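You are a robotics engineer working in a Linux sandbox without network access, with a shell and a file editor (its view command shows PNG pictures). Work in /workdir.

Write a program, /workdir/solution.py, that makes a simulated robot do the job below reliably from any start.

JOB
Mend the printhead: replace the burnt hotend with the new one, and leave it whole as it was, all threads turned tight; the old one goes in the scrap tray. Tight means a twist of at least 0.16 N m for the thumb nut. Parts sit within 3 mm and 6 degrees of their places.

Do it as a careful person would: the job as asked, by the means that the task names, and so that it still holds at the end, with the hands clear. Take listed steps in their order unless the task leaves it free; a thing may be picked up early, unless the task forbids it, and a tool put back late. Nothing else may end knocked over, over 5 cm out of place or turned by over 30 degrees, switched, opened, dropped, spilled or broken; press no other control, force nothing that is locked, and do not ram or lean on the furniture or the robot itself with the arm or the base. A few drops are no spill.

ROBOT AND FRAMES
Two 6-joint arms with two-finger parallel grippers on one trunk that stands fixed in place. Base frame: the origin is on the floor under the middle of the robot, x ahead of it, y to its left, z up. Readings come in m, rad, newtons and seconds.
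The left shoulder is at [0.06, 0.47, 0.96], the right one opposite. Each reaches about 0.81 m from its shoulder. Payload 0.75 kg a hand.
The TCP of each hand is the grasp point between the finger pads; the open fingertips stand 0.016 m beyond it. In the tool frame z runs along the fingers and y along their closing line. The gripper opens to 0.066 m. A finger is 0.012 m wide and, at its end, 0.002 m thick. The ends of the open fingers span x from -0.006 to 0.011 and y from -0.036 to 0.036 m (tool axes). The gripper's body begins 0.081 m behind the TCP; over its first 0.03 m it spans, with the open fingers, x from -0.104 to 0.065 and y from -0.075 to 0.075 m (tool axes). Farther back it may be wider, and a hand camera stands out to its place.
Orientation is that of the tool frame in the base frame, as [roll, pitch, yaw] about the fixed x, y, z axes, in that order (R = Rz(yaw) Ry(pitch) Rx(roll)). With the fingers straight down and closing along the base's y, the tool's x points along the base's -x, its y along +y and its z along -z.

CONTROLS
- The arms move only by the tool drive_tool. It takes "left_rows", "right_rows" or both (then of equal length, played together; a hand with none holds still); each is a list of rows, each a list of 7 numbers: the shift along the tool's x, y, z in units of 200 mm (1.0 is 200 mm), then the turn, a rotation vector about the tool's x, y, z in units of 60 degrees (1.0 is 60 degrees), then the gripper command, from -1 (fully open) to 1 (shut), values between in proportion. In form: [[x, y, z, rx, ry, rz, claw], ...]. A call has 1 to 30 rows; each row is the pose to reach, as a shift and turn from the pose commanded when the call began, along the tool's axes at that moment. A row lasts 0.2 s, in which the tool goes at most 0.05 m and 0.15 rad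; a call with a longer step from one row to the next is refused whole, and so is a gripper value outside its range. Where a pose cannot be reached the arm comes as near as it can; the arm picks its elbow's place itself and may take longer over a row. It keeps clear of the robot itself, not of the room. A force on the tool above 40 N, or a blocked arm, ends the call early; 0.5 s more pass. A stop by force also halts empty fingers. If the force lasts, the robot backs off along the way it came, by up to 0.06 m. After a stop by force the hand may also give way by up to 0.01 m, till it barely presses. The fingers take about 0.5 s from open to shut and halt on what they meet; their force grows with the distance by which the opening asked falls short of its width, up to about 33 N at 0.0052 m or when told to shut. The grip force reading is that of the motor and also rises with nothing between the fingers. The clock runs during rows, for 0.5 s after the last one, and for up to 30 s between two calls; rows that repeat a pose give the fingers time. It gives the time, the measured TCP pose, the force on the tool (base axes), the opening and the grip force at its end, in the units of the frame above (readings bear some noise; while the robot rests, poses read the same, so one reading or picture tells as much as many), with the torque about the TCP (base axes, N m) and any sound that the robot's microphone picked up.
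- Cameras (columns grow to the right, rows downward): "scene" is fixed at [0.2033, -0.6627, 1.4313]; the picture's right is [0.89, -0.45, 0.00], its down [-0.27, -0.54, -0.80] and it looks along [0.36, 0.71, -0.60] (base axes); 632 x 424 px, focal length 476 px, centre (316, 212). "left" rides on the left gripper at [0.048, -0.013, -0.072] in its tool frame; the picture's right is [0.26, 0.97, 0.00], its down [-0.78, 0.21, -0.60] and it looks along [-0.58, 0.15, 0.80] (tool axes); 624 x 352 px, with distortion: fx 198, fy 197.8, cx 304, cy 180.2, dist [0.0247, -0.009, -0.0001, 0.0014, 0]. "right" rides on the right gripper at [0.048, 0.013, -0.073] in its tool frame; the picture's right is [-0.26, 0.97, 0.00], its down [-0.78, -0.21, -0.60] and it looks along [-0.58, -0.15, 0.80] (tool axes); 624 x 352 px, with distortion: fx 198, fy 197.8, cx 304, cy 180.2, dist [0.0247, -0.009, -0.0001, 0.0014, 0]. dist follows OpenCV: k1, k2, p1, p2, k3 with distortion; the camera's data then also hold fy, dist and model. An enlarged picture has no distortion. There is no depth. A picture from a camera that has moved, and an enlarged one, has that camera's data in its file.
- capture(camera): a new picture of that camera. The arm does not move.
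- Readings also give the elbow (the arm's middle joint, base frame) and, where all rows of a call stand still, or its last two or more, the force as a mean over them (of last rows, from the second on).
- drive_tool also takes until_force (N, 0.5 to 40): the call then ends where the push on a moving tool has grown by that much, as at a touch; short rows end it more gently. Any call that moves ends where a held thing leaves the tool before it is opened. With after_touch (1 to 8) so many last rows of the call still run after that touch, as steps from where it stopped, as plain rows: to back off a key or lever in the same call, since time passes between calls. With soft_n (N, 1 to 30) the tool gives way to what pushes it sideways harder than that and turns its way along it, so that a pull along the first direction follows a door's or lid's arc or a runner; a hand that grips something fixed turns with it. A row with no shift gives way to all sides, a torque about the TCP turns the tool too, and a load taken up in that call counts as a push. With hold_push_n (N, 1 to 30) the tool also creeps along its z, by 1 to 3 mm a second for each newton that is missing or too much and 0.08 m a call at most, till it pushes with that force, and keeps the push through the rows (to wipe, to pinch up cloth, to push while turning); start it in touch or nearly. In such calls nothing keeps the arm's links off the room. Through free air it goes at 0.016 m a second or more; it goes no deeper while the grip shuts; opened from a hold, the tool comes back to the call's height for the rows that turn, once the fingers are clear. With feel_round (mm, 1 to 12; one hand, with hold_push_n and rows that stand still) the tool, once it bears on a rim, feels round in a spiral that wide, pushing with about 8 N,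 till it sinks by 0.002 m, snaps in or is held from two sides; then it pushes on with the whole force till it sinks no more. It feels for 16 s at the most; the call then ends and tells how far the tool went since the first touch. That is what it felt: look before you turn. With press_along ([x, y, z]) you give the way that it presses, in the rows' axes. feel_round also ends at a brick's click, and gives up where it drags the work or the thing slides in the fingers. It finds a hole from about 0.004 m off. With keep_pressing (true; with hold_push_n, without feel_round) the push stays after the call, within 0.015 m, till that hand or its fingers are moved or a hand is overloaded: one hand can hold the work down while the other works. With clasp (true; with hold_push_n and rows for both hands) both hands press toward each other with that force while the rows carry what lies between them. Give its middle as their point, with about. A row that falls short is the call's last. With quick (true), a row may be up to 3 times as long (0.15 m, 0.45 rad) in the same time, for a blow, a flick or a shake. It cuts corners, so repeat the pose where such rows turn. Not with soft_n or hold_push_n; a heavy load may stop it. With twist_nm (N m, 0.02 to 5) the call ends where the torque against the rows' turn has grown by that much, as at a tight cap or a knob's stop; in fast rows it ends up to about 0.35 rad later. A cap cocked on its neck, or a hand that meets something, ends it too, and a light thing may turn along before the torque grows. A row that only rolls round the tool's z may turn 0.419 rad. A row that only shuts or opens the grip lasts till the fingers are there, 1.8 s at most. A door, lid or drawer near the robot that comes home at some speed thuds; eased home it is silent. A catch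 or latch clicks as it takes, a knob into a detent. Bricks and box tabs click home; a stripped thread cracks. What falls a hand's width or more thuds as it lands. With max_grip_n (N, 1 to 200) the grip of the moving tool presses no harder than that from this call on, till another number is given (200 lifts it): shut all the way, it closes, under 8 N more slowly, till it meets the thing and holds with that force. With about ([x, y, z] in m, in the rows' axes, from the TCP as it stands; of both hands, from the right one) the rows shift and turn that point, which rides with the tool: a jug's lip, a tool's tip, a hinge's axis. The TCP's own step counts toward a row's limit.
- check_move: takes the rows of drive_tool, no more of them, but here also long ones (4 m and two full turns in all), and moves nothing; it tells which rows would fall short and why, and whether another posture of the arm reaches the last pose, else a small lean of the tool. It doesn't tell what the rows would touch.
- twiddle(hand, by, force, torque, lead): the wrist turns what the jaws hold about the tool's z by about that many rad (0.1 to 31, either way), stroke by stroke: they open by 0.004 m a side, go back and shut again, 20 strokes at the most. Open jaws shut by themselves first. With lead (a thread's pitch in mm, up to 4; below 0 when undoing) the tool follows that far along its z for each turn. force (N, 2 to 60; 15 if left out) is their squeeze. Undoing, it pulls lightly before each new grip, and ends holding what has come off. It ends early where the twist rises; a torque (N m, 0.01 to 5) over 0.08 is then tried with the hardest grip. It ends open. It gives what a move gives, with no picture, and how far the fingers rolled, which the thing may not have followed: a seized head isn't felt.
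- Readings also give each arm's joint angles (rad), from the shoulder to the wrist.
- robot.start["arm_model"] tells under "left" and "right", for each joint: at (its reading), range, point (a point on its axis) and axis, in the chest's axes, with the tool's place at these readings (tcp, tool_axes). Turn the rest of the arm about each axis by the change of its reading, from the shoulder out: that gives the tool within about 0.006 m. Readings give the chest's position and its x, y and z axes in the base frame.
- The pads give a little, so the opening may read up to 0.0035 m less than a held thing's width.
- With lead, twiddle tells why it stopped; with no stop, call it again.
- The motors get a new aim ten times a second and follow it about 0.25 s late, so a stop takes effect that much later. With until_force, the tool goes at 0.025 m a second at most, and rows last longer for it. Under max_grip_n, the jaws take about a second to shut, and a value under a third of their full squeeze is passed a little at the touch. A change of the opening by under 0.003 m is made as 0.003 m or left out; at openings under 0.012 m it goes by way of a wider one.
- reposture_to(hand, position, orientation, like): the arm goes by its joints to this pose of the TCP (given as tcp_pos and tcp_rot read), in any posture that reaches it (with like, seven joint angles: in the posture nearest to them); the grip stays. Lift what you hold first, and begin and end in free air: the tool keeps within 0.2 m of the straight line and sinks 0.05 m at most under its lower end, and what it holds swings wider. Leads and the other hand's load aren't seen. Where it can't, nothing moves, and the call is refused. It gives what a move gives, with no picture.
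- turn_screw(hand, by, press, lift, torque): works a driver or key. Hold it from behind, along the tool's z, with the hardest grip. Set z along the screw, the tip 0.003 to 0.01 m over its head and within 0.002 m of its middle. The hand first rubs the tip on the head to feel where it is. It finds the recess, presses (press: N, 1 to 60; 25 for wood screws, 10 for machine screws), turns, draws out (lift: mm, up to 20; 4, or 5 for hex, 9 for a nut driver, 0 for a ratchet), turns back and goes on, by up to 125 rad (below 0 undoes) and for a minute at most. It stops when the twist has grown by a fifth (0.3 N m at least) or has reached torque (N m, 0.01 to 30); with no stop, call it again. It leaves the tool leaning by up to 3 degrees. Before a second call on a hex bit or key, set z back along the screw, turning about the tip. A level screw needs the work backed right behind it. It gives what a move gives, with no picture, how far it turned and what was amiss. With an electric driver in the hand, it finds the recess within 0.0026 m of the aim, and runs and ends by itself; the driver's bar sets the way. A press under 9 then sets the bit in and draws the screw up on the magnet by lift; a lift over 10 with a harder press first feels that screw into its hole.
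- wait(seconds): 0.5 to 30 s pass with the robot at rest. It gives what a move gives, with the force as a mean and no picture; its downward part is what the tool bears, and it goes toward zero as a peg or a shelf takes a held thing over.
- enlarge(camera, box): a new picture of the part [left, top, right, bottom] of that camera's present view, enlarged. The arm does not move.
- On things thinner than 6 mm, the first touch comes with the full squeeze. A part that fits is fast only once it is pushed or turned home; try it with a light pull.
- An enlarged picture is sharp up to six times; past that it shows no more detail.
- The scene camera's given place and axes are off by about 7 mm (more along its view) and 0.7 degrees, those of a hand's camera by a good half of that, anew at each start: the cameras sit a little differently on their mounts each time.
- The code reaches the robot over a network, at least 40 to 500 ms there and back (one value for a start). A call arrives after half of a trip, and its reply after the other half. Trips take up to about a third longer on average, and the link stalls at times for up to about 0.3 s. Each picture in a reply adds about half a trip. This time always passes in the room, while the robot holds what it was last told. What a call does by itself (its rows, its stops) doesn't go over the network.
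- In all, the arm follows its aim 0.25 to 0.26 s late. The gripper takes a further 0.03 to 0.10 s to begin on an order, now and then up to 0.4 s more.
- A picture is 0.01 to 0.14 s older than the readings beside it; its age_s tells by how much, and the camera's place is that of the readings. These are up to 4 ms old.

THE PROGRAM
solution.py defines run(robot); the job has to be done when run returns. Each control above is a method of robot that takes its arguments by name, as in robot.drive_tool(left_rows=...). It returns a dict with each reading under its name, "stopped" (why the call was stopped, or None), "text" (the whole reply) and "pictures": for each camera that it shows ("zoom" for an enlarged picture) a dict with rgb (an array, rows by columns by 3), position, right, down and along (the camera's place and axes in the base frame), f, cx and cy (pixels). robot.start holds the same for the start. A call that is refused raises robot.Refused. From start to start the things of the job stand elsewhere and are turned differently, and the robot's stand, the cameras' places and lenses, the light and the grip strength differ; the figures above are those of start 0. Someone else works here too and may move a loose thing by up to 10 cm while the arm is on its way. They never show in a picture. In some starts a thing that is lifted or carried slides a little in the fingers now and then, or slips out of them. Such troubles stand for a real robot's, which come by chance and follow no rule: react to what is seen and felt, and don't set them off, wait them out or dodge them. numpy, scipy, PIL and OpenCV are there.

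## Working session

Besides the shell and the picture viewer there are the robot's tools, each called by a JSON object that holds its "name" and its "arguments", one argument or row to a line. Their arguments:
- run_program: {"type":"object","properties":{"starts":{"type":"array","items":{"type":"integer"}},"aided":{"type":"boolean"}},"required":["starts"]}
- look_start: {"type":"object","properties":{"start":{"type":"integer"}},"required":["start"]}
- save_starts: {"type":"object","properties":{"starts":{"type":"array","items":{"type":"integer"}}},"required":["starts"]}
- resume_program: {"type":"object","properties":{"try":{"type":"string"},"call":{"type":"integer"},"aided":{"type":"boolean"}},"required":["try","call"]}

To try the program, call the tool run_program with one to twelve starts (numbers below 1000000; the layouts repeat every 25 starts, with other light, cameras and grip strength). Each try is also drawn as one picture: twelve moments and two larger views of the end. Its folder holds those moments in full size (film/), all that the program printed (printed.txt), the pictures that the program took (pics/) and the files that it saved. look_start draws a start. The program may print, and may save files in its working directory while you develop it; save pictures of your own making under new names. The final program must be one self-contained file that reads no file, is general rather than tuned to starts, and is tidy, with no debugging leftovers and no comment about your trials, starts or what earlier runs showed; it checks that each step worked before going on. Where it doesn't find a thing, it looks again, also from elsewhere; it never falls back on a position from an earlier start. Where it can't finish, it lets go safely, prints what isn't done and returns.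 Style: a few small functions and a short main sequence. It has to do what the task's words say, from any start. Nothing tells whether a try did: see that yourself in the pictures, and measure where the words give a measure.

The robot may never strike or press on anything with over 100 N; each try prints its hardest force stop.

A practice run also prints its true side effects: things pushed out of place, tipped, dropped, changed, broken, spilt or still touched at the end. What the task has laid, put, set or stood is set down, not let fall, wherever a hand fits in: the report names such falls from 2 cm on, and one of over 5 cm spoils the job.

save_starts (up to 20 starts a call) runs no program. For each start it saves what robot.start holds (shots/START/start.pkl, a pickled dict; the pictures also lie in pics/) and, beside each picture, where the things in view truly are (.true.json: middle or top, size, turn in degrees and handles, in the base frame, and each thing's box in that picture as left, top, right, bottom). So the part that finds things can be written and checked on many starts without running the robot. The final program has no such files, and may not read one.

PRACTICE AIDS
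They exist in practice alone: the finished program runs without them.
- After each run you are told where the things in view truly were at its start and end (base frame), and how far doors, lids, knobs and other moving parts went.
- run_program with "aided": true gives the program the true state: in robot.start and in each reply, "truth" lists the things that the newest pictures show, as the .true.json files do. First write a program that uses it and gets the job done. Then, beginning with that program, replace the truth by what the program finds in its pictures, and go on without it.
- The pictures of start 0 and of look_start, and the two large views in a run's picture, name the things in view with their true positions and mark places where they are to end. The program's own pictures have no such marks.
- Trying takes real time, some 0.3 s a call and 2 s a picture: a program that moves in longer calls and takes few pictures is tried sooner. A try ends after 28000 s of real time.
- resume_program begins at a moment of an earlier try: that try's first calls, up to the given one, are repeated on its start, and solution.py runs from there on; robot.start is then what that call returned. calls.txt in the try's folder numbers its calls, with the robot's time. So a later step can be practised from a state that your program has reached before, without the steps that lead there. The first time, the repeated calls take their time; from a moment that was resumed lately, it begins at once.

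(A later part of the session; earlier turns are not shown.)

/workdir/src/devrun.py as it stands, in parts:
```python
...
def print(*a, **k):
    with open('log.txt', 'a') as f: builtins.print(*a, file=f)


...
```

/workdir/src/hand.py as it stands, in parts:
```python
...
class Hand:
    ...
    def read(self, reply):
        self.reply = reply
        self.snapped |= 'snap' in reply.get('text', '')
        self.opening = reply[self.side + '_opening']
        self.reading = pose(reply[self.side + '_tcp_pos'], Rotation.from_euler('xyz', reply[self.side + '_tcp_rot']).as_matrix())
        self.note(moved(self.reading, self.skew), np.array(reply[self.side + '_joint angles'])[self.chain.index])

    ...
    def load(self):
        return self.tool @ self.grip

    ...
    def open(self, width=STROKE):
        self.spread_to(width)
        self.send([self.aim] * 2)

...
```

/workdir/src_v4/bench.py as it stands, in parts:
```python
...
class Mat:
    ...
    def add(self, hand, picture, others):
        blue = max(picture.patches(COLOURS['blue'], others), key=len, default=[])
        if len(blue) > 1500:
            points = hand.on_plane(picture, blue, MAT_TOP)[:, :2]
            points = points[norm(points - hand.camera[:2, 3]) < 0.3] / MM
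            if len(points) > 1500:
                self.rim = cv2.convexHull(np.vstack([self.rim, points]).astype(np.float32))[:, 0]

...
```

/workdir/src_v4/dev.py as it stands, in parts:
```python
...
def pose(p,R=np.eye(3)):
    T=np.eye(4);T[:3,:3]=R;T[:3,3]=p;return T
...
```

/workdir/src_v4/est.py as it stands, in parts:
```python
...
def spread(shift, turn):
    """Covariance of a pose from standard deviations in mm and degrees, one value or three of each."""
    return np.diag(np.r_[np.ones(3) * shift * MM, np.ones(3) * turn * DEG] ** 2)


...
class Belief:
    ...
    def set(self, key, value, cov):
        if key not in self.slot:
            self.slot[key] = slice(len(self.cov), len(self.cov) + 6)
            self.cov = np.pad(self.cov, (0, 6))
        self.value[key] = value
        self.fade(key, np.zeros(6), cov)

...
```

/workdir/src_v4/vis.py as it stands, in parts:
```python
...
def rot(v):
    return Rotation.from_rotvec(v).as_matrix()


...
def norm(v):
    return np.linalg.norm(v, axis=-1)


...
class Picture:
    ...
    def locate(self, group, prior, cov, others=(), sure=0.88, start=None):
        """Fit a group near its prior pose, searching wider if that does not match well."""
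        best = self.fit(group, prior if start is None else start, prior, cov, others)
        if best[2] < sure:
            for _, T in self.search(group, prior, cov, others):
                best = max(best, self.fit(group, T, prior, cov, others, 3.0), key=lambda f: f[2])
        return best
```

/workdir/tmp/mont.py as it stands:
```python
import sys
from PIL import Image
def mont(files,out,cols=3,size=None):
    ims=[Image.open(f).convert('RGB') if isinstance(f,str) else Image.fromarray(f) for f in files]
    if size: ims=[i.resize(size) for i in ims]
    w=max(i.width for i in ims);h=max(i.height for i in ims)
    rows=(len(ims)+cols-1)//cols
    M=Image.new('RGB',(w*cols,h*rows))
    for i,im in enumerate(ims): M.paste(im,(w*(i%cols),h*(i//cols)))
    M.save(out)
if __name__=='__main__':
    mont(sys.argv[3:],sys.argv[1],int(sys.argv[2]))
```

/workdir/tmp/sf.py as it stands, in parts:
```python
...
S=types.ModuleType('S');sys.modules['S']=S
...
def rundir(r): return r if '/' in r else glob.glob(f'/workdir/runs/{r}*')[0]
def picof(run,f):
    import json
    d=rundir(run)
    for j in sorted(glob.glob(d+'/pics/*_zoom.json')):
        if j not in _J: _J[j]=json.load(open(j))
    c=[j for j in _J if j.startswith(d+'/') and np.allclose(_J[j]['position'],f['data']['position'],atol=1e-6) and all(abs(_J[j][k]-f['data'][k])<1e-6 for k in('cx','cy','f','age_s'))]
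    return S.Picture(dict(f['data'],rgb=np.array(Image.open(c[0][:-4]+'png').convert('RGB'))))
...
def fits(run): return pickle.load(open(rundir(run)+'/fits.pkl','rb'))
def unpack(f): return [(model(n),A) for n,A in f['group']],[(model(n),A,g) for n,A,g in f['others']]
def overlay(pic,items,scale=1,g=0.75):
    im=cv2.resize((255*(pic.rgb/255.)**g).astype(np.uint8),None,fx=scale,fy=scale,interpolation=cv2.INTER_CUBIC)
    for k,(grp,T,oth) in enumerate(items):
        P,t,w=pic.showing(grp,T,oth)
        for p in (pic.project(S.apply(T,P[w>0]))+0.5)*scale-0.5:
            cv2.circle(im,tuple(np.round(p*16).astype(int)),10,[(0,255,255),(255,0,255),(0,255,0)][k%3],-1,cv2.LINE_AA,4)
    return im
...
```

```bash
cd /workdir && cat src/devrun.py src/x14.py tmp/sub.py tmp/sf.py tmp/nutfit.py tmp/mock.py
```

```text
import os, pickle, sys, time, traceback
np.set_printoptions(precision=2, suppress=True, linewidth=200)
FITS = []
import builtins
def print(*a, **k):
    with open('log.txt', 'a') as f: builtins.print(*a, file=f)


class Spy:
    def __init__(s, robot, n=0):
        s.r, s.n, s.start, s.Refused, s.truth, s.log = robot, n, robot.start, robot.Refused, robot.start.get('truth'), []

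    time = 0

    def __getattr__(s, name):
        if name.startswith('__'): raise AttributeError(name)
        def call(**k):
            s.n += 1
            r = getattr(s.r, name)(**k)
            s.truth = r.get('truth') or s.truth; s.time = r.get('time') or s.time
            for p in r.get('pictures', {}).values(): p['call'] = s.n
            s.log.append((s.n, name, k, {a: b for a, b in r.items() if a != 'pictures'}))
            if name != 'enlarge': s.last = r
            odd = [l for l in r['text'].split('\n') if not l.startswith(('time', 'left_', 'right_', 'chest', 'left joints', 'right joints', 'pictures', 'truth'))]
            odd = [l for l in odd if not l.startswith('stops so far')]
            if name != 'enlarge' and odd: print('  #', s.n, odd)
            return r
        return call


_pi = Picture.__init__
def _init(self, data):
    _pi(self, data); self.call = data.get('call', 0); self.data = {k: v for k, v in data.items() if k != 'rgb'}
Picture.__init__ = _init
NAMES = {id(v): k for k, v in list(globals().items()) if isinstance(v, Model)}
NAMES.update({id(v): f'F{k}' for k, v in FINGERS.items()})
_loc = Picture.locate
def _locate(self, group, prior, cov, others=(), **k):
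    T, c, m = _loc(self, group, prior, cov, others, **k)
    FITS.append(dict(call=self.call, data=self.data, group=[(NAMES[id(a)], A) for a, A in group], prior=prior, cov=cov, T=T, post=c, match=m,
                     others=[(NAMES[id(a)], A, g) for a, A, g in others]))
    return T, c, m
Picture.locate = _locate


def dump(spy):
    pickle.dump(FITS, open('fits.pkl', 'wb')); pickle.dump(spy.log, open('log.pkl', 'wb'))


class Pk(pickle.Pickler):
    def persistent_id(s, o):
        if isinstance(o, Model): return NAMES[id(o)]
        if isinstance(o, Spy): return 'spy'
        if isinstance(o, type) and o.__module__ == __name__: return o.__name__
        return None


def checkpoint(state, spy, tag):
    with open(f'state_{tag}.pkl', 'wb') as f: Pk(f).dump((spy.n, state))
    print(f'== checkpoint {tag} call {spy.n} time {spy.time} cpu {time.process_time():.0f}', time.strftime('%T'))


def restore(path, spy):
    class Up(pickle.Unpickler):
        def persistent_load(s, k):
            return spy if k == 'spy' else FINGERS[int(k[1:])] if k in ('F1', 'F-1') else globals()[k]
    spy.n, state = Up(open(path, 'rb')).load()
    return state


def err(hand, T):
    d = gap(T, hand.tool)
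    return np.r_[d[:3] * 1000, d[3:] / DEG]


def run(robot):
    spy = Spy(robot)
    try: main(spy)
    except Exception as e:
        print(traceback.format_exc()); builtins.print('CRASH', spy.n, repr(e))
    finally: dump(spy)


def truth(robot, name):
    return [t for t in robot.truth or [] if name.split()[-1] in t['name'] and (name.split()[-1] not in ('fan', 'hotend') or t['name'].endswith(name))]


def report(robot, bench, thing):
    T = bench.where(thing)
    c = apply(T, (0.01 * (thing is bench.stand), 0, thing.height / 2))
    ts = sorted(truth(robot, thing.name), key=lambda t: norm(np.array(t.get('centre', t.get('top'))) - c))
    print('   ', thing.name, 'at', c * 1000, round(yaw_of(T) / DEG, 1), '| true', *[(t.get('centre', t.get('top')), t['yaw'], t.get('tilt')) for t in ts[:1]])


_match = Bench.match
def _m(self, hand, picture, thing, start=None):
    ok = _match(self, hand, picture, thing, start); f = FITS[-1]
    d = gap(f['prior'], f['T']); R = hand.camera[:3, :3]
    print(f"  match {hand.robot.n} {thing.name} {f['match']:.2f}", R @ d[:3] * 1000, R @ d[3:] / DEG, f'f={picture.f[0]:.0f}')
    return ok
Bench.match = _m
_cl = Hand.check_load
def _c(self):
    g = self.grip; ok = _cl(self); d = gap(g, self.grip)
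    print(f"  load {self.robot.n} {self.held.name} {FITS[-1]['match']:.2f}", d[:3] * 1000, d[3:] / DEG, 'open', self.opening)
    return ok
Hand.check_load = _c
_sv = Bench.survey
def _s(self, hand, thing):
    spots = _sv(self, hand, thing); print('  survey', hand.robot.n, thing.name, [(p * 1000).round() for p in spots]); return spots
Bench.survey = _s
SHOTS = []


def shoot(hand, points, tag):
    pic = hand.photo(points)
    SHOTS.append(dict(tag=tag, call=pic.call, data=pic.data, camera=hand.camera, tool=hand.tool, opening=hand.opening, mount=hand.belief[hand.mount], truth=hand.robot.truth))
    pickle.dump(SHOTS, open('shots.pkl', 'wb'))
    return pic


def refresh(bench, robot):
    for t, f in zip(bench.things, Bench(Dummy(robot)).things):
        for k in ('model', 'colour', 'patch', 'turns', 'seat', 'width', 'hold', 'rise', 'tumble'): setattr(t, k, getattr(f, k))


class Dummy:
    def __init__(s, robot): s.start = pickle.load(open('/workdir/shots/0/start.pkl', 'rb'))


def traced(name):
    f = globals()[name]
    def g(bench, hand, *a, **k):
        print(f'> {name} call {hand.robot.n} t={hand.robot.time}', hand.side, *[x.name for x in a if isinstance(x, Thing)])
        r = f(bench, hand, *a, **k)
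        if name == 'sight': print('    on stand', gap(hand.held.home, inv(bench.belief[bench.stand]) @ hand.load) * [1e3, 1e3, 1e3, 1 / DEG, 1 / DEG, 1 / DEG], 'F', hand.reply[hand.side + '_wrist_force'])
        if name == 'wring': print('    wring', r, [(l[3]['left_wrist_torque'][2]) for l in hand.robot.log[-13:] if l[1] == 'drive_tool'])
        return r
    globals()[name] = g
for _n in ('pick_up', 'set_down', 'sight', 'wring', 'do_up', 'undo', 'seat', 'recover'): traced(_n)
_in = Bench.inspect
def _i(self, hand, picture, part, near, cov):
    r = _in(self, hand, picture, part, near, cov)
    print(f"  inspect {hand.robot.n} {part.name} {FITS[-1]['match']:.2f}", None if r is None else gap(part.home, r) * [1e3, 1e3, 1e3, 1 / DEG, 1 / DEG, 1 / DEG]); return r
Bench.inspect = _i
_rc = Bench.recognise
def _r(self, hand, thing, spot):
    r = _rc(self, hand, thing, spot); print('  recognise', hand.robot.n, thing.name, (spot * 1000).round(), r, r and round(np.arccos(min(1, self.belief[thing][2, 2])) / DEG), [(t.get('centre'), t.get('tilt')) for t in truth(hand.robot, thing.name)]); return r
Bench.recognise = _r


def main(robot):
    if RESUME:
        bench, first = restore(RESUME, robot); refresh(bench, robot)
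    else:
        bench, first = Bench(robot), 0
    for k, (step, *args) in list(enumerate(plan(bench)))[first:LAST]:
        print(f'=== {k} {step.__name__}', *[a.name for a in args])
        attempt(bench, step, *args)
        for a in args: report(robot, bench, a)
        checkpoint((bench, k + 1), robot, k + 1)
    make_way(bench, bench.left)
    builtins.print('DONE', robot.n, robot.time)


_fo = Hand.follow
def _f(self, joints, free=True):
    q0, sag, play = self.q.copy(), self.sag.copy(), self.play.copy()
    _fo(self, joints, free)
    d = gap(self.chain.forward(joints[-1])[0] @ pose((0, 0, TIP)), self.chain.forward(self.q)[0] @ pose((0, 0, TIP)))
    with open('moves.txt', 'a') as f:
        builtins.print(self.robot.n, self.side[0], len(joints), int(free), 'go', np.round((joints[-1] - q0) * 1e3).astype(int), 'short', np.round((joints[-1] - self.q) * 1e3).astype(int),
                       'mm', (d[:3] * 1e3).round(1), 'sag', np.round(sag * 1e3).astype(int), 'play', np.round(play * 1e3).astype(int), file=f)
Hand.follow = _f


_dip = Hand.dip
def _d(self, T, point, depth):
    def land():
        step, J = self.steps_to(T, point); m = apply(self.tool, point) - apply(T, point)
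        return (m - J[:, 1] * m[2] / J[2, 1])[:2] * 1e3, m * 1e3
    a = land(); q0 = self.q.copy(); r = _dip(self, T, point, depth); b = land()
    print('  dip', self.robot.n, self.held.name, 'before', a[0], 'h', round(a[1][2], 1), 'after', b[0], b[1], 'dq', ((self.q - q0) * 1e3).round(1), 'excess', round((self.aim - self.q - self.sag - self.play)[1] * 1e3))
    return r
Hand.dip = _d


def drill(bench, hand, part, n):
    def above(dz):
        return bench.belief[bench.stand] @ pose((0, 0, dz)) @ part.home @ inv(hand.grip)
    for k in range(n):
        print('> drill', k, hand.robot.n)
        enter(bench, hand, part, above)
        pull(hand, 14 * MM)
        hand.move(raised(hand.tool, 0.02) @ pose(np.random.uniform(-0.03, 0.03, 3) * (1, 1, 0)))


def main(robot):
    bench = Bench(robot); hand = bench.left
    bench.travel(hand, hand.vantage(np.r_[0.56, 0.52, BENCH], 0.28)); hand.calibrate()
    bench.find(hand, bench.stand)
    for turn in (-0.8, 1.2):
        bench.travel(hand, hand.vantage(apply(bench.belief[bench.stand], (0, 0, 0.04)), 0.22, turn)); bench.look(hand, bench.stand)
    attempt(bench, take_off, bench.nuts[0])
    pick_up(bench, hand, bench.nuts[1], grasp(bench.nuts[1]))
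    drill(bench, hand, bench.nuts[1], 6)
    attempt(bench, take_off, bench.nuts[1])
    pick_up(bench, hand, bench.guard, grasp(bench.guard))
    drill(bench, hand, bench.guard, 5)
    seat(bench, hand, bench.guard)
    builtins.print('DONE', robot.n, robot.time)
def sub(f,*pairs):
    s=open(f'/workdir/src/{f}.py').read()
    for a,b in pairs:
        assert a in s,(f,a)
        s=s.replace(a,b)
    open(f'/workdir/src/{f}.py','w').write(s)
def cut(f,a,b,new):
    s=open(f'/workdir/src/{f}.py').read()
    i=s.index(a);j=s.index(b,i+1) if b else len(s)
    open(f'/workdir/src/{f}.py','w').write(s[:i]+new+s[j:])
"show fits: sf.py run cols call..."
import sys,pickle,glob,re
sys.path[:0]=['/workdir','/workdir/tmp']
import numpy as np,cv2
from PIL import Image
import types
S=types.ModuleType('S');sys.modules['S']=S
exec(''.join(open(f'/workdir/src/{f}.py').read() for f in('vis','est','parts','hand','bench','job')),S.__dict__)
from mont import mont
np.set_printoptions(precision=2,suppress=True,linewidth=200)
def model(n): return S.FINGERS[int(n[1:])] if n in('F1','F-1') else getattr(S,n)
def rundir(r): return r if '/' in r else glob.glob(f'/workdir/runs/{r}*')[0]
def picof(run,f):
    import json
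    d=rundir(run)
    for j in sorted(glob.glob(d+'/pics/*_zoom.json')):
        if j not in _J: _J[j]=json.load(open(j))
    c=[j for j in _J if j.startswith(d+'/') and np.allclose(_J[j]['position'],f['data']['position'],atol=1e-6) and all(abs(_J[j][k]-f['data'][k])<1e-6 for k in('cx','cy','f','age_s'))]
    return S.Picture(dict(f['data'],rgb=np.array(Image.open(c[0][:-4]+'png').convert('RGB'))))
_J={}
def fits(run): return pickle.load(open(rundir(run)+'/fits.pkl','rb'))
def unpack(f): return [(model(n),A) for n,A in f['group']],[(model(n),A,g) for n,A,g in f['others']]
def overlay(pic,items,scale=1,g=0.75):
    im=cv2.resize((255*(pic.rgb/255.)**g).astype(np.uint8),None,fx=scale,fy=scale,interpolation=cv2.INTER_CUBIC)
    for k,(grp,T,oth) in enumerate(items):
        P,t,w=pic.showing(grp,T,oth)
        for p in (pic.project(S.apply(T,P[w>0]))+0.5)*scale-0.5:
            cv2.circle(im,tuple(np.round(p*16).astype(int)),10,[(0,255,255),(255,0,255),(0,255,0)][k%3],-1,cv2.LINE_AA,4)
    return im
def show(run,calls,cols=3,scale=1,plain=False):
    F=fits(run);ims=[]
    for c in calls:
        fs=[f for f in F if f['call']==c]
        last={}
        for f in fs:
            k=f['group'][0][0]
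            if k not in last or f['match']>=last[k]['match']: last[k]=f
        pic=picof(run,fs[0])
        im=overlay(pic,[] if plain else [(unpack(f)[0],f['T'],unpack(f)[1]) for f in last.values()],scale)
        cv2.putText(im,f'{c} '+' '.join(f"{k}:{f['match']:.2f}" for k,f in last.items()),(4,16),0,0.55,(255,0,0),2);ims.append(im)
    mont(ims,'/workdir/tmp/a.png',cols)
if __name__=='__main__':
    a=[x for x in sys.argv[1:] if not x.startswith('-')]
    show(a[0],[int(x) for x in a[2:]],int(a[1]),1.5 if '-b' in sys.argv else 1,'-p' in sys.argv)
def shots(run): return pickle.load(open(rundir(run)+'/shots.pkl','rb'))
from sf import *
import re
cases=[]
for s in (2,3,4,5,6):
    run=f'025_start{s}'; L=open(rundir(run)+'/log.txt').read().split('\n'); F=fits(run)
    for i,l in enumerate(L):
        if 'on stand' in l and 'nut' in L[i-2]:
            v=np.array([float(x) for x in re.search(r'\[(.*?)\]',l).group(1).split()])
            if v[2]<8 and abs(v[1])<3:
                n=int(L[i-2].split()[1]); f=[x for x in F if x['call']==n][-1]; g=[x for x in F if x['call']==n+1][-1]
                cases.append((picof(run,f),f,g,v))
for R,rough,hole in [(11.7,.35,2.75),(11.8,.35,2.75),(11.85,.35,2.75),(11.9,.35,2.75),(11.85,.35,2.65),(11.85,.2,2.7),(11.85,.5,2.7)]:
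    M=S.Model([S.rod(R,3,13),S.rod(6,0,3,n=16)],[S.circle(hole,13,n=12)],pitch=1.0,rough=rough); out=[]
    for pic,f,g,v in cases:
        T=f['T']
        for _ in range(3): T,_,m=pic.fit([(M,S.pose())],T,T,f['cov'],unpack(f)[1])
        d=g['T'][:3,:3].T@(T[:3,3]-f['T'][:3,3])*1e3
        out.append(np.r_[v[:3]+d,m])
    print(R,rough,hole,np.mean(out,0),np.std(out,0))
"kinematic mock: perfect arms, truth instead of pictures"
import sys,pickle,json,glob,time
sys.path.insert(0,'/workdir/tmp')
from sf import S
globals().update({k:v for k,v in S.__dict__.items() if not k.startswith('__')})
def layout(n):
    out={}
    for f in glob.glob(f'/workdir/shots/{n}/pics/*.true.json'):
        j=json.load(open(f)); j=j['things'] if isinstance(j,dict) and 'things' in j else j
        for t in j: out[t['name']]=t
    return out
class Mock:
    def __init__(s,n):
        s.start=pickle.load(open(f'/workdir/shots/{n}/start.pkl','rb')); s.r=dict(s.start,text='',stopped=None); s.t=0; s.calls=0; s.hands={}; s.width=0;s.log=[]
    def drive_tool(s,left_rows=None,right_rows=None,**k):
        side='left' if left_rows else 'right'; rows=left_rows or right_rows; h=s.hands[side]
        assert len(rows)<=30
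        q=h.aim.copy(); T=h.chain.forward(q)[0]
        ja=np.zeros(7); ja[h.chain.index]=q
        s.r=dict(s.r); s.r[side+'_tcp_pos']=T[:3,3]; s.r[side+'_tcp_rot']=Rotation.from_matrix(T[:3,:3]).as_euler('xyz'); s.r[side+'_joint angles']=ja
        s.r[side+'_opening']=max(s.width,(1-rows[-1][6])/2*0.066); s.t+=0.7+0.2*len(rows); s.calls+=1; s.r['time']=s.t
        return s.r
Hand.SAG=np.zeros(6); Hand.PLAY=np.zeros(6)+1e-6
def setup(n):
    m=Mock(n); b=Bench(m); m.hands=dict(left=b.left,right=b.right)
    t=layout(n)
    return m,b,t
Bench.look=lambda *a:None
Hand.check_load=lambda *a:True
Hand.grips=lambda *a:True
Hand.calibrate=lambda *a:True
Bench.inspect=lambda s,h,pic,p,near,cov:near

Hand.dip=lambda s,T,p,d:s.move(raised(T,-4*MM))
def _p(s,f): s.snapped=True
Hand.press=_p
S.wring=lambda *a:True
S.do_up=lambda *a:None
def find(s,hand,thing,first=0):
    if thing not in s.belief.value:
        g=t[{'stand':'print head stand'}.get(thing.name,thing.name)]
        if thing is s.stand: s.note(thing,planar(*g['centre'][:2],BENCH,g['yaw']*DEG)@pose((-.01,0,0)),1,1)
        elif thing is s.tray: s.note(thing,planar(*g.get('centre',g.get('top'))[:2],MAT_TOP,g['yaw']*DEG),1,1)
        else: s.note(thing,planar(*g['centre'][:2],MAT_TOP,(g['yaw']-180)*DEG)@pose((.007,0,0)),1,1)
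    T=hand.vantage(np.r_[s.belief[thing][:2,3],BENCH],.32)
    if T is not None: s.travel(hand,T)
    thing.known=True
Bench.find=find
_pu=S.pick_up
def pu(b,h,th,grip):
    if th.model is HOTEND and th.on_stand is None:
        z=grip[:3,2];note.append(f"{(b.where(th)[:2,3]*100).round()} {h.side[0]} tilt {np.arccos(-z[2])/DEG:.0f} az {(np.arctan2(-grip[0,1],grip[1,1])/DEG+180)%360:.0f}")
    _pu(b,h,th,grip)
S.pick_up=pu
if __name__=='__main__':
  for n in map(int,sys.argv[1:]) if sys.argv[1:] else range(25):
    m,b,t=setup(n); t0=time.time();note=[]
    if any(k not in t for k in('print head stand','print head board','new hotend','scrap tray')): print(n,'no truth'); continue
    g=t['print head board'];b.mat.rim=(apply(planar(*g['centre'],g['yaw']*DEG),outline(540,300,1,0,n=2)*MM)[:,:2]/MM).astype(np.float32)
    try:
        for step,*a in plan(b):
            step(b,*a)
            if step is take_off: note.append(tuple((b.where(a[0])[:2,3]*100).round().astype(int).tolist()))
        print(n,np.round(b.where(b.stand)[:2,3],2),*note,round(m.t),m.calls,round(time.time()-t0,1))
    except Trouble as e: print(n,np.round(b.where(b.stand)[:2,3],2),*note,'TROUBLE',e,step.__name__,[x.name for x in a])
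```

```bash
cd /workdir && python3 tmp/sf.py 025_start6 3 256 265 271 274 281 283 295 301 304; grep -n "hotend" runs/025_start6/log.txt | cut -c1-170 | sed -n 1,70p
```

```text
12:  survey 22 new hotend [array([ 383., -145.,  756.]), array([653.,  51., 764.])]
13:  match 23 new hotend 0.89 [-0.24  0.2   1.86] [-0.12 -0.14  0.08] f=890
14:  recognise 23 new hotend [653.  51. 764.] True 0 [([0.653, 0.049, 0.76], 90)]
85:=== 7 take_off burnt hotend
86:> pick_up call 190 t=381.4 left burnt hotend
90:  load 204 burnt hotend 0.94 [ 0.15 -0.02  1.73] [ 0.3  -0.29  0.18] open 0.0229
92:  load 206 burnt hotend 0.95 [ 0.07 -0.04 -0.01] [ 0.21  0.31 -0.06] open 0.0229
93:  match 210 burnt hotend 0.90 [ 2.28 -0.8   1.12] [-0.14 -0.32 -0.27] f=607
94:    burnt hotend at [487.87  49.37 759.55] -127.3 | true ([0.499, 0.053, 0.76], 37.0, 90)
96:=== 8 scrap burnt hotend
100:  survey 216 burnt hotend [array([382., 120., 756.]), array([434.,  20., 764.]), array([500.,  34., 764.]), array([470., 197., 756.]), array([537., 162., 756.])]
101:  match 217 burnt hotend 0.91 [-0.99 -1.01 -6.34] [-0.57  0.54 -0.18] f=898
102:  recognise 217 burnt hotend [500.  34. 764.] True 0 [([0.499, 0.053, 0.76], 90)]
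103:> pick_up call 217 t=426.3 right burnt hotend
104:  match 219 burnt hotend 0.00 [0. 0. 0.] [0. 0. 0.] f=586
105:  match 219 burnt hotend 0.00 [1.4  6.28 5.9 ] [ 0.45 -0.41  0.79] f=586
106:  match 219 burnt hotend 0.04 [-8.5  36.88  5.74] [ 0.42 -0.39  6.47] f=586
109:Trying again: the burnt hotend is not where it was.
113:  survey 230 burnt hotend [array([384.,  95., 756.]), array([ 677., -281.,  764.]), array([553., -47., 764.]), array([474., 196., 756.]), array([541., 162., 756.]), a
114:  match 231 burnt hotend 0.93 [-1.47 -0.42 -6.22] [-0.41  0.6  -0.15] f=907
115:  recognise 231 burnt hotend [553. -47. 764.] True 0 [([0.552, -0.032, 0.76], 90)]
116:> pick_up call 231 t=455.4 right burnt hotend
117:  match 233 burnt hotend 0.88 [-3.63 -3.51 -5.81] [-0.28  0.25  0.18] f=592
118:  match 235 burnt hotend 0.89 [-0.37  0.05 -0.53] [ 0.03 -0.02  0.06] f=566
119:  load 244 burnt hotend 0.89 [3.88 0.24 3.67] [-0.39  0.23  0.21] open 0.0227
121:  load 246 burnt hotend 0.91 [-0.04  0.05  0.09] [-0.11  0.01 -0.07] open 0.0227
122:  match 250 burnt hotend 0.92 [ 0.04 -0.06 -3.7 ] [-0.11  0.31  2.15] f=563
125:    burnt hotend at [ 646.38 -356.04  763.85] -88.1 | true ([0.644, -0.336, 0.764], -157.0, 90)
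127:=== 9 put_on new hotend
128:> pick_up call 252 t=498.8 left new hotend
129:  match 254 new hotend 0.93 [-2.25 -3.36 -0.34] [-0.39  0.16 -0.61] f=698
130:  match 256 new hotend 0.94 [-0.12 -0.19 -0.34] [-0.03  0.06 -0.07] f=710
131:  load 265 new hotend 0.88 [-8.52  0.29 -3.16] [-2.06 -1.42 -5.27] open 0.0491
133:  load 267 new hotend 0.91 [0.04 0.   0.02] [-0.08  0.09 -0.22] open 0.0491
134:  match 271 new hotend 0.93 [-1.59  1.41  0.96] [-0.32  0.42  1.04] f=722
135:> pick_up call 271 t=539.6 left new hotend
136:  match 274 new hotend 0.89 [ 6.66 -1.09  0.46] [-0.24 -0.75  0.37] f=590
141:> pick_up call 278 t=552.4 left new hotend
142:  match 281 new hotend 0.90 [-2.1   0.58 -0.96] [ 0.06  0.42 -0.1 ] f=519
143:  match 283 new hotend 0.87 [-0.5   0.49 -0.29] [-0.03  0.15  0.01] f=483
144:  load 295 new hotend 0.77 [-9.84  1.29 -3.64] [-3.68 22.26 -2.08] open 0.0229
146:  load 297 new hotend 0.79 [-0.14 -0.07  0.21] [ 0.11 -0.02  0.11] open 0.0229
147:  match 301 new hotend 0.85 [-10.62   1.4   -4.16] [ 0.91  0.58 -1.76] f=552
148:> pick_up call 301 t=604.2 left new hotend
149:  match 304 new hotend 0.86 [-4.69  1.3   0.9 ] [ 0.38  0.52 -0.6 ] f=567
150:  match 306 new hotend 0.82 [-0.89 -0.1   0.13] [-0.05  0.01 -0.11] f=516
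151:  load 314 new hotend 0.89 [-0.94  0.37  0.59] [-0.15  0.58 -0.04] open 0.0229
152:> seat call 314 t=628.3 left new hotend
154:  load 317 new hotend 0.92 [ 0.07  0.02 -0.09] [-0.02 -0.14  0.02] open 0.0229
158:  load 320 new hotend 0.90 [-0.07 -0.01  0.12] [-0.04 -0.03  0.05] open 0.0229
162:  load 327 new hotend 0.92 [ 0.03 -0.09 -0.09] [ 0.29 -0.04  0.04] open 0.0229
166:  inspect 332 new hotend 0.95 [-0.03  0.14 -0.45 -0.8  -0.16 -0.38]
167:    new hotend at [489.98 319.88 771.85] -84.2 | true ([0.499, 0.321, 0.772], 99.0, 90)
```

View /workdir/tmp/a.png

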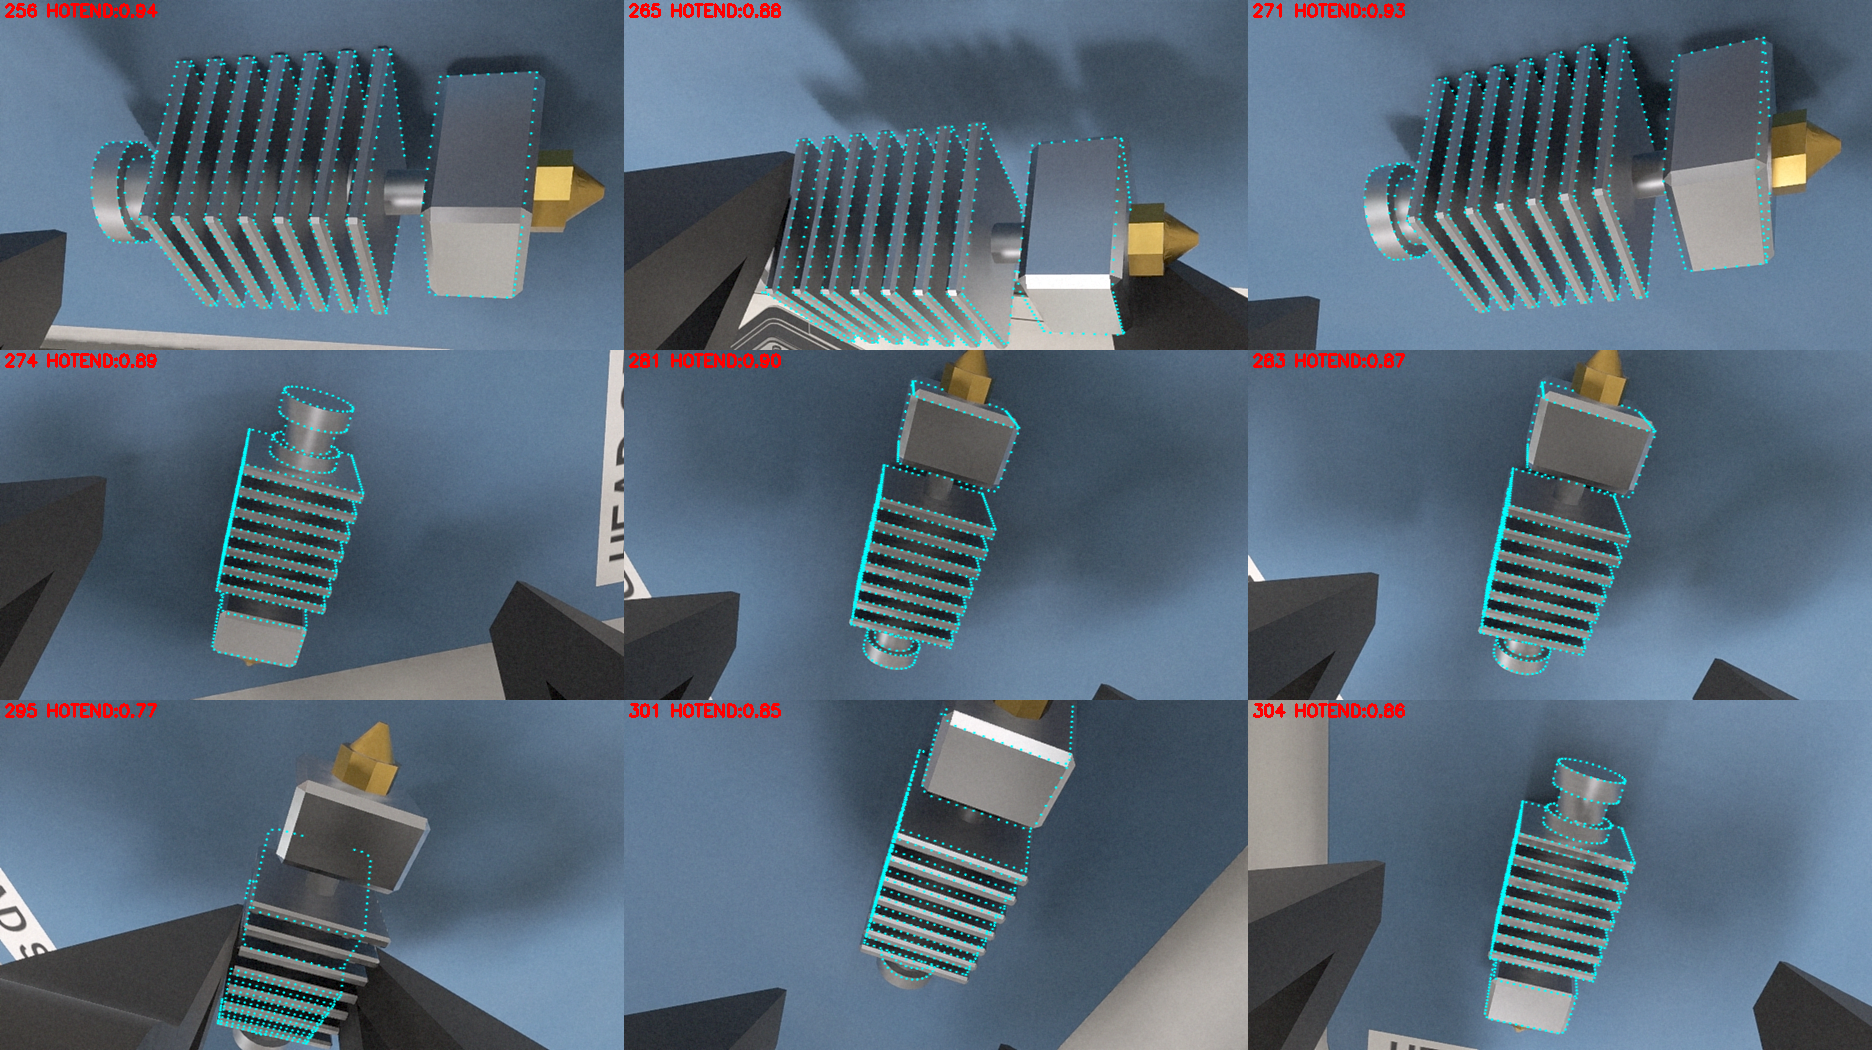

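```bash
cd /workdir && sed -n 127,152p runs/025_start6/log.txt | cut -c1-330; awk '$1>=257 && $1<=300' runs/025_start6/moves.txt | cut -c1-200
```

```text
=== 9 put_on new hotend
> pick_up call 252 t=498.8 left new hotend
  match 254 new hotend 0.93 [-2.25 -3.36 -0.34] [-0.39  0.16 -0.61] f=698
  match 256 new hotend 0.94 [-0.12 -0.19 -0.34] [-0.03  0.06 -0.07] f=710
  load 265 new hotend 0.88 [-8.52  0.29 -3.16] [-2.06 -1.42 -5.27] open 0.0491
> set_down call 265 t=528.0 left
  load 267 new hotend 0.91 [0.04 0.   0.02] [-0.08  0.09 -0.22] open 0.0491
  match 271 new hotend 0.93 [-1.59  1.41  0.96] [-0.32  0.42  1.04] f=722
> pick_up call 271 t=539.6 left new hotend
  match 274 new hotend 0.89 [ 6.66 -1.09  0.46] [-0.24 -0.75  0.37] f=590
  # 275 ['stopped in row 4 (left hand): the force on the tool passed its limit at 40 N (the readings are from after the stop); the commanded pose is now the measured one']
> recover call 275 t=548.9 left
> recover call 276 t=550.0 right
Trying again: stopped in row 4 (left hand): the force on the tool passed its limit at 40 N (the readings are from after the stop); the commanded pose is now the measured one.
> pick_up call 278 t=552.4 left new hotend
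  match 281 new hotend 0.90 [-2.1   0.58 -0.96] [ 0.06  0.42 -0.1 ] f=519
  match 283 new hotend 0.87 [-0.5   0.49 -0.29] [-0.03  0.15  0.01] f=483
  load 295 new hotend 0.77 [-9.84  1.29 -3.64] [-3.68 22.26 -2.08] open 0.0229
> set_down call 295 t=590.9 left
  load 297 new hotend 0.79 [-0.14 -0.07  0.21] [ 0.11 -0.02  0.11] open 0.0229
  match 301 new hotend 0.85 [-10.62   1.4   -4.16] [ 0.91  0.58 -1.76] f=552
> pick_up call 301 t=604.2 left new hotend
  match 304 new hotend 0.86 [-4.69  1.3   0.9 ] [ 0.38  0.52 -0.6 ] f=567
  match 306 new hotend 0.82 [-0.89 -0.1   0.13] [-0.05  0.01 -0.11] f=516
  load 314 new hotend 0.89 [-0.94  0.37  0.59] [-0.15  0.58 -0.04] open 0.0229
> seat call 314 t=628.3 left new hotend
257 l 1 1 go [ -3   8 -12  18  10 -20] short [-2  0  4  2 -4  0] mm [-0.3 -1.   1.4] sag [  1 -25  14  -5 -13   2] play [ 1 19  6  6  6  2]
258 l 2 1 go [ -2  21  -2  -4 -19   6] short [-2  4 -2  8  8  0] mm [ 0.9 -1.5  3.5] sag [  0 -25  15  -4 -14   2] play [ 2 19  5  6  5  2]
259 l 1 1 go [ 0  4 -2  0  8  0] short [ 0 -4  2  2  1 -5] mm [ 0.3  0.5 -1.7] sag [ -1 -24  14  -1 -11   3] play [ 2 20  6  4  3  2]
260 l 1 1 go [-1 -4  2 10  0  0] short [ -2  -7  -2  11  -2 -15] mm [-1.8  1.  -6. ] sag [ -1 -25  15  -1 -11   3] play [ 2 19  5  4  3  2]
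261 l 1 1 go [ -2  -6  -4  11   0 -20] short [  0  -3  -8   2   4 -10] mm [-1.4  1.6 -5.5] sag [ -1 -28  15   3 -11   3] play [ 3 21  5  6  3  2]
262 l 1 1 go [  1  -5  -4   0   0 -10] short [ 1 -2 -4 -9  6  9] mm [-0.7 -0.1 -2.8] sag [ -1 -29  11   4 -11  -1] play [ 3 22  7  6  3  5]
264 l 2 0 go [  0 -20   6   4  14  -5] short [  0   7  -7 -16   6   7] mm [-0.7 -1.7  2.7] sag [ -1 -30  10   4 -11   2] play [ 3 23  8  6  3  2]
266 l 13 1 go [  -49  -381   801  1095  -243 -1578] short [  2  13  -6  12   5 -22] mm [1.8 1.8 5.5] sag [ -1 -30  10   4 -11   2] play [ 3 23  8  6  3  2]
268 l 4 0 go [  1  42 -17  49  -3 -66] short [ -3   4   1   4   6 -12] mm [ 1.1 -1.2  3. ] sag [  0 -22   6  11  -8  -7] play [ 4 22  8  6  2  4]
270 l 3 0 go [   0  -75    6 -151   45  160] short [ -3   6 -11 -16  11  13] mm [-1.1 -0.   1.1] sag [  0 -22   6  11  -8  -7] play [ 4 22  8  6  2  4]
273 l 23 1 go [  101   445 -1053  -827  1143  2957] short [ -3 -13  40  -8 -13   2] mm [ 0.9 -5.9  4.7] sag [  0 -22   6  11  -8  -7] play [ 4 22  8  6  2  4]
280 l 25 1 go [  -20     8    99    83   -46 -3166] short [  1  13 -15 -10  10   4] mm [-0.4 -1.5  3.6] sag [ -2 -30  15   7 -15  -5] play [ 3 21  6  6  2  4]
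282 l 2 1 go [  2  44 -16  -7  -9  -1] short [ -1  19 -16  -5  14   6] mm [ 0.9 -2.8  6.9] sag [ -2 -25   6   0 -11  -3] play [ 3 24  5  5  2  4]
284 l 1 1 go [ -3  33 -43   0  29  10] short [-1  8 -4  0  6  0] mm [ 1.  -1.3  3.3] sag [ -2 -19   0  -1  -6   0] play [ 3 29  9  6  2  2]
285 l 1 1 go [-1  4  2  0  0  0] short [  0  -9 -14  -1   6   2] mm [-3.3  2.2 -9.8] sag [ -2 -16  -2  -1  -3   0] play [ 3 31 11  6  4  2]
286 l 1 1 go [ -1  -5 -22   0  12   0] short [  4  26 -11  -2   7   3] mm [ 4.1 -0.4 12.7] sag [ -2 -19  -8  -1  -3   0] play [ 3 28  6  6  4  2]
287 l 1 1 go [ 7 21 -2 -9  0  0] short [1 7 2 2 3 0] mm [ 2.7 -0.5  4.8] sag [ -1 -13 -12  -1   0   0] play [ 2 24 10  6  6  2]
288 l 2 1 go [  1  24   0   2 -10   3] short [ -3 -10   2  -5   5   0] mm [-2.2 -2.  -5.4] sag [  0 -11 -11  -1   0   0] play [ 2 26  9  6  6  2]
289 l 1 1 go [ -5 -13   9   0   0   0] short [-1 15 -4 -1  1  3] mm [ 1.1 -1.7  8.1] sag [ -2 -15 -10  -3   2   0] play [ 1 23  9  4  5  2]
290 l 1 1 go [-1 15 -3  0  0  0] short [ 0  8  6 -1  0 -1] mm [ 2.2 -2.1  6.6] sag [ -2  -9 -12  -3   2   0] play [ 2 19  7  4  5  2]
291 l 1 1 go [0 8 6 0 0 0] short [ 1 11 -2 -2  1  2] mm [ 1.4 -1.1  6.3] sag [ -2  -6 -10  -3   2   0] play [ 2 21  5  4  5  2]
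292 l 1 1 go [ 3 11 -1 -8  0  0] short [ -1 -16 -12   0  12   0] mm [ -3.2   2.  -13.6] sag [ -2  -1 -10  -3   2   0] play [ 1 24  5  4  5  2]
294 l 2 0 go [  0 -15  -3   0  18   2] short [ 0  1 25 -2 -7  1] mm [ 3.9 -3.4  8.4] sag [ -2  -7 -15  -3   2   0] play [ 1 20  9  4  5  2]
296 l 21 1 go [ 134 -340  767 -573 -736 2532] short [ 1 -2  7 -4  0  4] mm [ 1.2 -1.4  1. ] sag [ -2  -7 -15  -3   2   0] play [ 1 20  9  4  5  2]
298 l 3 0 go [  1  22   3 -16 -18  21] short [-1 10  1  7 -5 -9] mm [ 1.4 -1.   6.2] sag [ -2  -8 -11  -5   1   2] play [ 1 20  9  5  5  3]
300 l 3 0 go [  0 -63  -5  39  60 -50] short [-1  0 10  2 -1 -6] mm [ 2.2 -2.6  3.6] sag [ -2  -8 -11  -5   1   2] play [ 1 20  9  5  5  3]
```

```bash
cd /workdir && python3 - <<'E'
import pickle,numpy as np
L=pickle.load(open('runs/025_start6/log.pkl','rb'))
for n,name,k,r in L:
    if 270<=n<=292 and name=='drive_tool' and 'left_rows' in k:
        print(n,len(k['left_rows']),r['left_tcp_pos'],np.round(r['left_joint angles'],2),r['left_wrist_force'],r['stopped'] and 'STOP')
import glob
# force vs elbow angle over all runs
rows=[]
for f in glob.glob('runs/02[5-7]*/log.pkl'):
    for n,name,k,r in pickle.load(open(f,'rb')):
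        if name=='drive_tool':
            s='left' if 'left_rows' in k else 'right'
            rows.append((r[s+'_joint angles'][3],np.linalg.norm(r[s+'_wrist_force'])))
rows=np.array(rows)
for a in np.arange(0.2,2,0.1):
    m=(rows[:,0]>=a)&(rows[:,0]<a+0.1)
    if m.any(): print(round(a,1),m.sum(),np.percentile(rows[m,1],[50,90,100]).round(1))
E
```

```text
270 7 [0.5276, 0.0977, 0.8157] [ 0.6   0.69  0.    1.56  0.87  0.3  -1.16] [0.5, -0.8, -1.4] None
272 21 [0.5194, 0.0705, 0.8142] [0.66 1.02 0.   0.74 0.17 1.25 1.36] [-13.3, 9.9, 0.7] None
273 6 [0.5194, 0.0654, 0.8162] [0.7  1.15 0.   0.47 0.06 1.45 1.78] [6.9, -6.6, 1.5] None
275 6 [0.5341, 0.0621, 0.8472] [0.7  1.12 0.   0.42 0.05 1.45 1.78] [-7.1, 5.5, -1.2] STOP
276 2 [0.534, 0.062, 0.8475] [0.7  1.12 0.   0.42 0.05 1.45 1.78] [-6.1, 5.3, -0.5] None
279 21 [0.5238, 0.0632, 0.8228] [ 0.68  1.12  0.    0.52  0.13  1.4  -0.76] [-15.9, 11.4, 0.9] None
280 8 [0.5222, 0.0649, 0.8166] [ 0.67  1.12  0.    0.53  0.14  1.4  -1.39] [-6.2, 5.7, -3.2] None
282 6 [0.5212, 0.0642, 0.8027] [ 0.68  1.13  0.    0.56  0.14  1.36 -1.4 ] [1.5, -1.9, -1.3] None
284 5 [0.5211, 0.0661, 0.7992] [ 0.67  1.14  0.    0.55  0.15  1.37 -1.39] [0.1, -0.4, -1.8] None
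285 5 [0.5174, 0.0692, 0.7864] [ 0.67  1.15  0.    0.57  0.15  1.36 -1.4 ] [-1.9, 1.2, -3.3] None
286 5 [0.5243, 0.067, 0.8089] [ 0.67  1.12  0.    0.56  0.15  1.37 -1.4 ] [1.5, -0.3, -0.7] None
287 5 [0.5229, 0.0666, 0.8011] [ 0.67  1.13  0.    0.55  0.14  1.36 -1.4 ] [7.1, -5.7, -1.2] None
288 6 [0.5184, 0.0649, 0.7811] [ 0.68  1.17  0.    0.56  0.15  1.35 -1.4 ] [15.4, -12.9, -2.8] None
289 5 [0.5216, 0.0654, 0.7947] [ 0.67  1.14  0.    0.56  0.15  1.35 -1.4 ] [-8.0, 6.6, -2.1] None
290 5 [0.5226, 0.065, 0.7933] [ 0.67  1.15  0.    0.56  0.15  1.35 -1.4 ] [3.4, -2.3, 0.2] None
291 5 [0.5219, 0.066, 0.793] [ 0.67  1.14  0.    0.56  0.15  1.35 -1.4 ] [-13.0, 10.1, -0.1] None
292 5 [0.5175, 0.0687, 0.7731] [ 0.68  1.17  0.    0.57  0.14  1.34 -1.4 ] [14.7, -11.9, -2.5] None
0.4 12 [ 9.4 11.8 18.7]
0.5 191 [10.6 18.3 22.4]
0.6 149 [ 7.4 15.6 19. ]
0.7 143 [ 7.2 15.1 20.2]
0.8 173 [ 6.1 12.  18.6]
0.9 232 [ 6.6 12.7 19.7]
1.0 295 [ 5.8 11.  25. ]
1.1 299 [ 5.5 10.1 17.7]
1.2 337 [ 4.6 10.1 13.4]
1.3 439 [ 3.8  8.2 13.8]
1.4 717 [ 3.6  7.6 27.6]
1.5 526 [ 3.3  7.  18.1]
1.6 353 [ 2.8  6.3 10.4]
1.7 331 [ 3.2  6.4 15. ]
1.8 138 [ 2.8  5.9 14.9]
1.9 129 [2.7 5.3 6.8]
```

```bash
cd /workdir && grep -H "Trying again" runs/0[12]*/log.txt | cut -c1-150 | sed 's/runs\///; s/\/log.txt//' | awk -F: '{k=$1; $1=""; $2=""; print k, $0}' | cut -c1-110 | uniq -c | head -70; ls runs | tail -30 | tr '\n' ' '
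```

```text
      1 019_start13    the burnt hotend is not where it was.
      5 019_start13    the burnt hotend is nowhere to be seen.
      1 019_start4    the burnt hotend is not where it was.
      5 019_start4    the burnt hotend is nowhere to be seen.
      1 020_start13    the stand is not where it was.
      5 020_start13    the stand is nowhere to be seen.
      1 021_start13    the stand is not where it was.
      1 021_start13    stopped in row 6 (left hand)  the held thing left the tool; the commanded pose is now the measu
      5 021_start13    the clamp plate is nowhere to be seen.
      1 022_start13    out of reach.
      1 023_start1    the stand is not where it was.
      1 023_start4    the air duct does not sit in its place.
      1 023_start4    stopped in row 6 (left hand)  the force on the tool passed its limit at 44 N (the readings are f
      1 023_start4    the stand is not where it was.
      3 023_start4    the left hand cannot reach [0.7  0.12 0.88].
      1 023_start8    the stand is not where it was.
      1 023_start8    stopped in row 6 (left hand)  the held thing left the tool; the commanded pose is now the measur
      1 023_start8    the thumb nut is not where it was.
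      2 023_start8    the thumb nut is nowhere to be seen.
      1 023_start8    the thumb nut is not where it was.
      1 023_start8    the thumb nut is nowhere to be seen.
      1 025_start6    the burnt hotend is not where it was.
      1 025_start6    stopped in row 4 (left hand)  the force on the tool passed its limit at 40 N (the readings are f
      1 025_start6    the thumb nut does not sit in its place.
      4 025_start6    the thumb nut is nowhere to be seen.
      1 025_start7    the stand is not where it was.
      1 025_start7    out of reach.
      4 025_start7    the fingers lost the thumb nut.
      6 025_start8    the stand is not where it was.
      1 025_start9    stopped in row 8 (left hand)  the force on the tool passed its limit at 48 N (the readings are f
      1 025_start9    the thumb nut does not sit in its place.
      3 025_start9    the thumb nut does not get tight.
      1 027_start6    the thumb nut is not where it was.
      1 027_start9    stopped in row 5 (left hand)  the held thing left the tool; the commanded pose is now the measur
017_start13 017_start15 017_start19 017_start23 017_start4 017_start8 018_start13 019_start13 019_start4 020_start13 021_start13 022_start13 023_start1 023_start4 023_start8 024_start1 025_start2 025_start3 025_start4 025_start5 025_start6 025_start7 025_start8 025_start9 026_start6 026_start7 027_start10 027_start6 027_start7 027_start9 
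```

```bash
cd /workdir && grep -n "recognise.*nut\|Trying\|===" runs/025_start9/log.txt | cut -c1-200 | tail -22
```

```text
1:=== 0 get_ready
20:=== 1 take_off thumb nut
32:=== 2 take_off thumb nut
44:=== 3 take_off fan guard
55:=== 4 take_off fan
66:=== 5 take_off clamp plate
77:=== 6 take_off air duct
89:=== 7 take_off burnt hotend
100:=== 8 scrap burnt hotend
118:=== 9 put_on new hotend
154:=== 10 put_on air duct
177:=== 11 put_on clamp plate
196:=== 12 put_on fan
216:=== 13 put_on fan guard
235:=== 14 tighten thumb nut
240:Trying again: stopped in row 8 (left hand): the force on the tool passed its limit at 48 N (the readings are from after the stop); the commanded pose is now the measured one.
261:Trying again: the thumb nut does not sit in its place.
266:  recognise 466 thumb nut [607. 268. 749.] True 0 [([0.607, 0.265, 0.746], 180), ([0.484, 0.428, 0.746], 0)]
288:Trying again: the thumb nut does not get tight.
294:Trying again: the thumb nut does not get tight.
300:Trying again: the thumb nut does not get tight.
```

```bash
cd /workdir && cat > tmp/flip.py <<'E'
from sf import *
import re
FL=S.pose((0,0,0.013),S.rot((np.pi,0,0)))
ims=[]
for run in ['025_start9','025_start6','027_start6','023_start8']:
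    F=fits(run); L=open(rundir(run)+'/log.txt').read()
    calls=[int(c) for c in re.findall(r'match (\d+) thumb nut',L)]
    seen=set()
    for f in F:
        if f['group'][0][0]=='NUT' and f['call'] in calls and f['call'] not in seen and f['match']>0.7:
            seen.add(f['call']); pic=picof(run,f); grp,oth=unpack(f)
            cov=S.spread(3,3); out=[]
            for T0 in (f['T'],f['T']@FL@S.pose((0,0,-0.003))):
                T,_,m=pic.locate(grp,T0,cov,oth,sure=2); out.append((m,T))
            print(run,f['call'],[round(m,2) for m,T in out])
            if run=='025_start9' and 466<=f['call']<=470: ims+=[overlay(pic,[(grp,T,oth)]) for m,T in out]
mont(ims,'/workdir/tmp/a.png',2)
E
cd tmp && python3 flip.py
```

```text
025_start9 67 [1.0, 0.68]
025_start9 105 [1.0, 0.68]
025_start9 429 [1.0, 0.68]
025_start9 431 [0.99, 0.68]
025_start9 466 [0.89, 0.89]
025_start9 468 [1.0, 0.98]
025_start9 470 [0.99, 0.95]
025_start6 69 [0.99, 0.68]
025_start6 108 [1.0, 0.7]
025_start6 447 [1.0, 0.68]
025_start6 449 [1.0, 0.68]
025_start6 524 [1.0, 0.67]
025_start6 526 [0.99, 0.68]
027_start6 50 [1.0, 0.7]
027_start6 169 [0.98, 0.68]
023_start8 68 [1.0, 0.69]
023_start8 107 [0.99, 0.7]
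023_start8 478 [1.0, 0.69]
023_start8 480 [1.0, 0.71]
023_start8 509 [0.87, 0.87]
023_start8 631 [0.89, 0.89]
```

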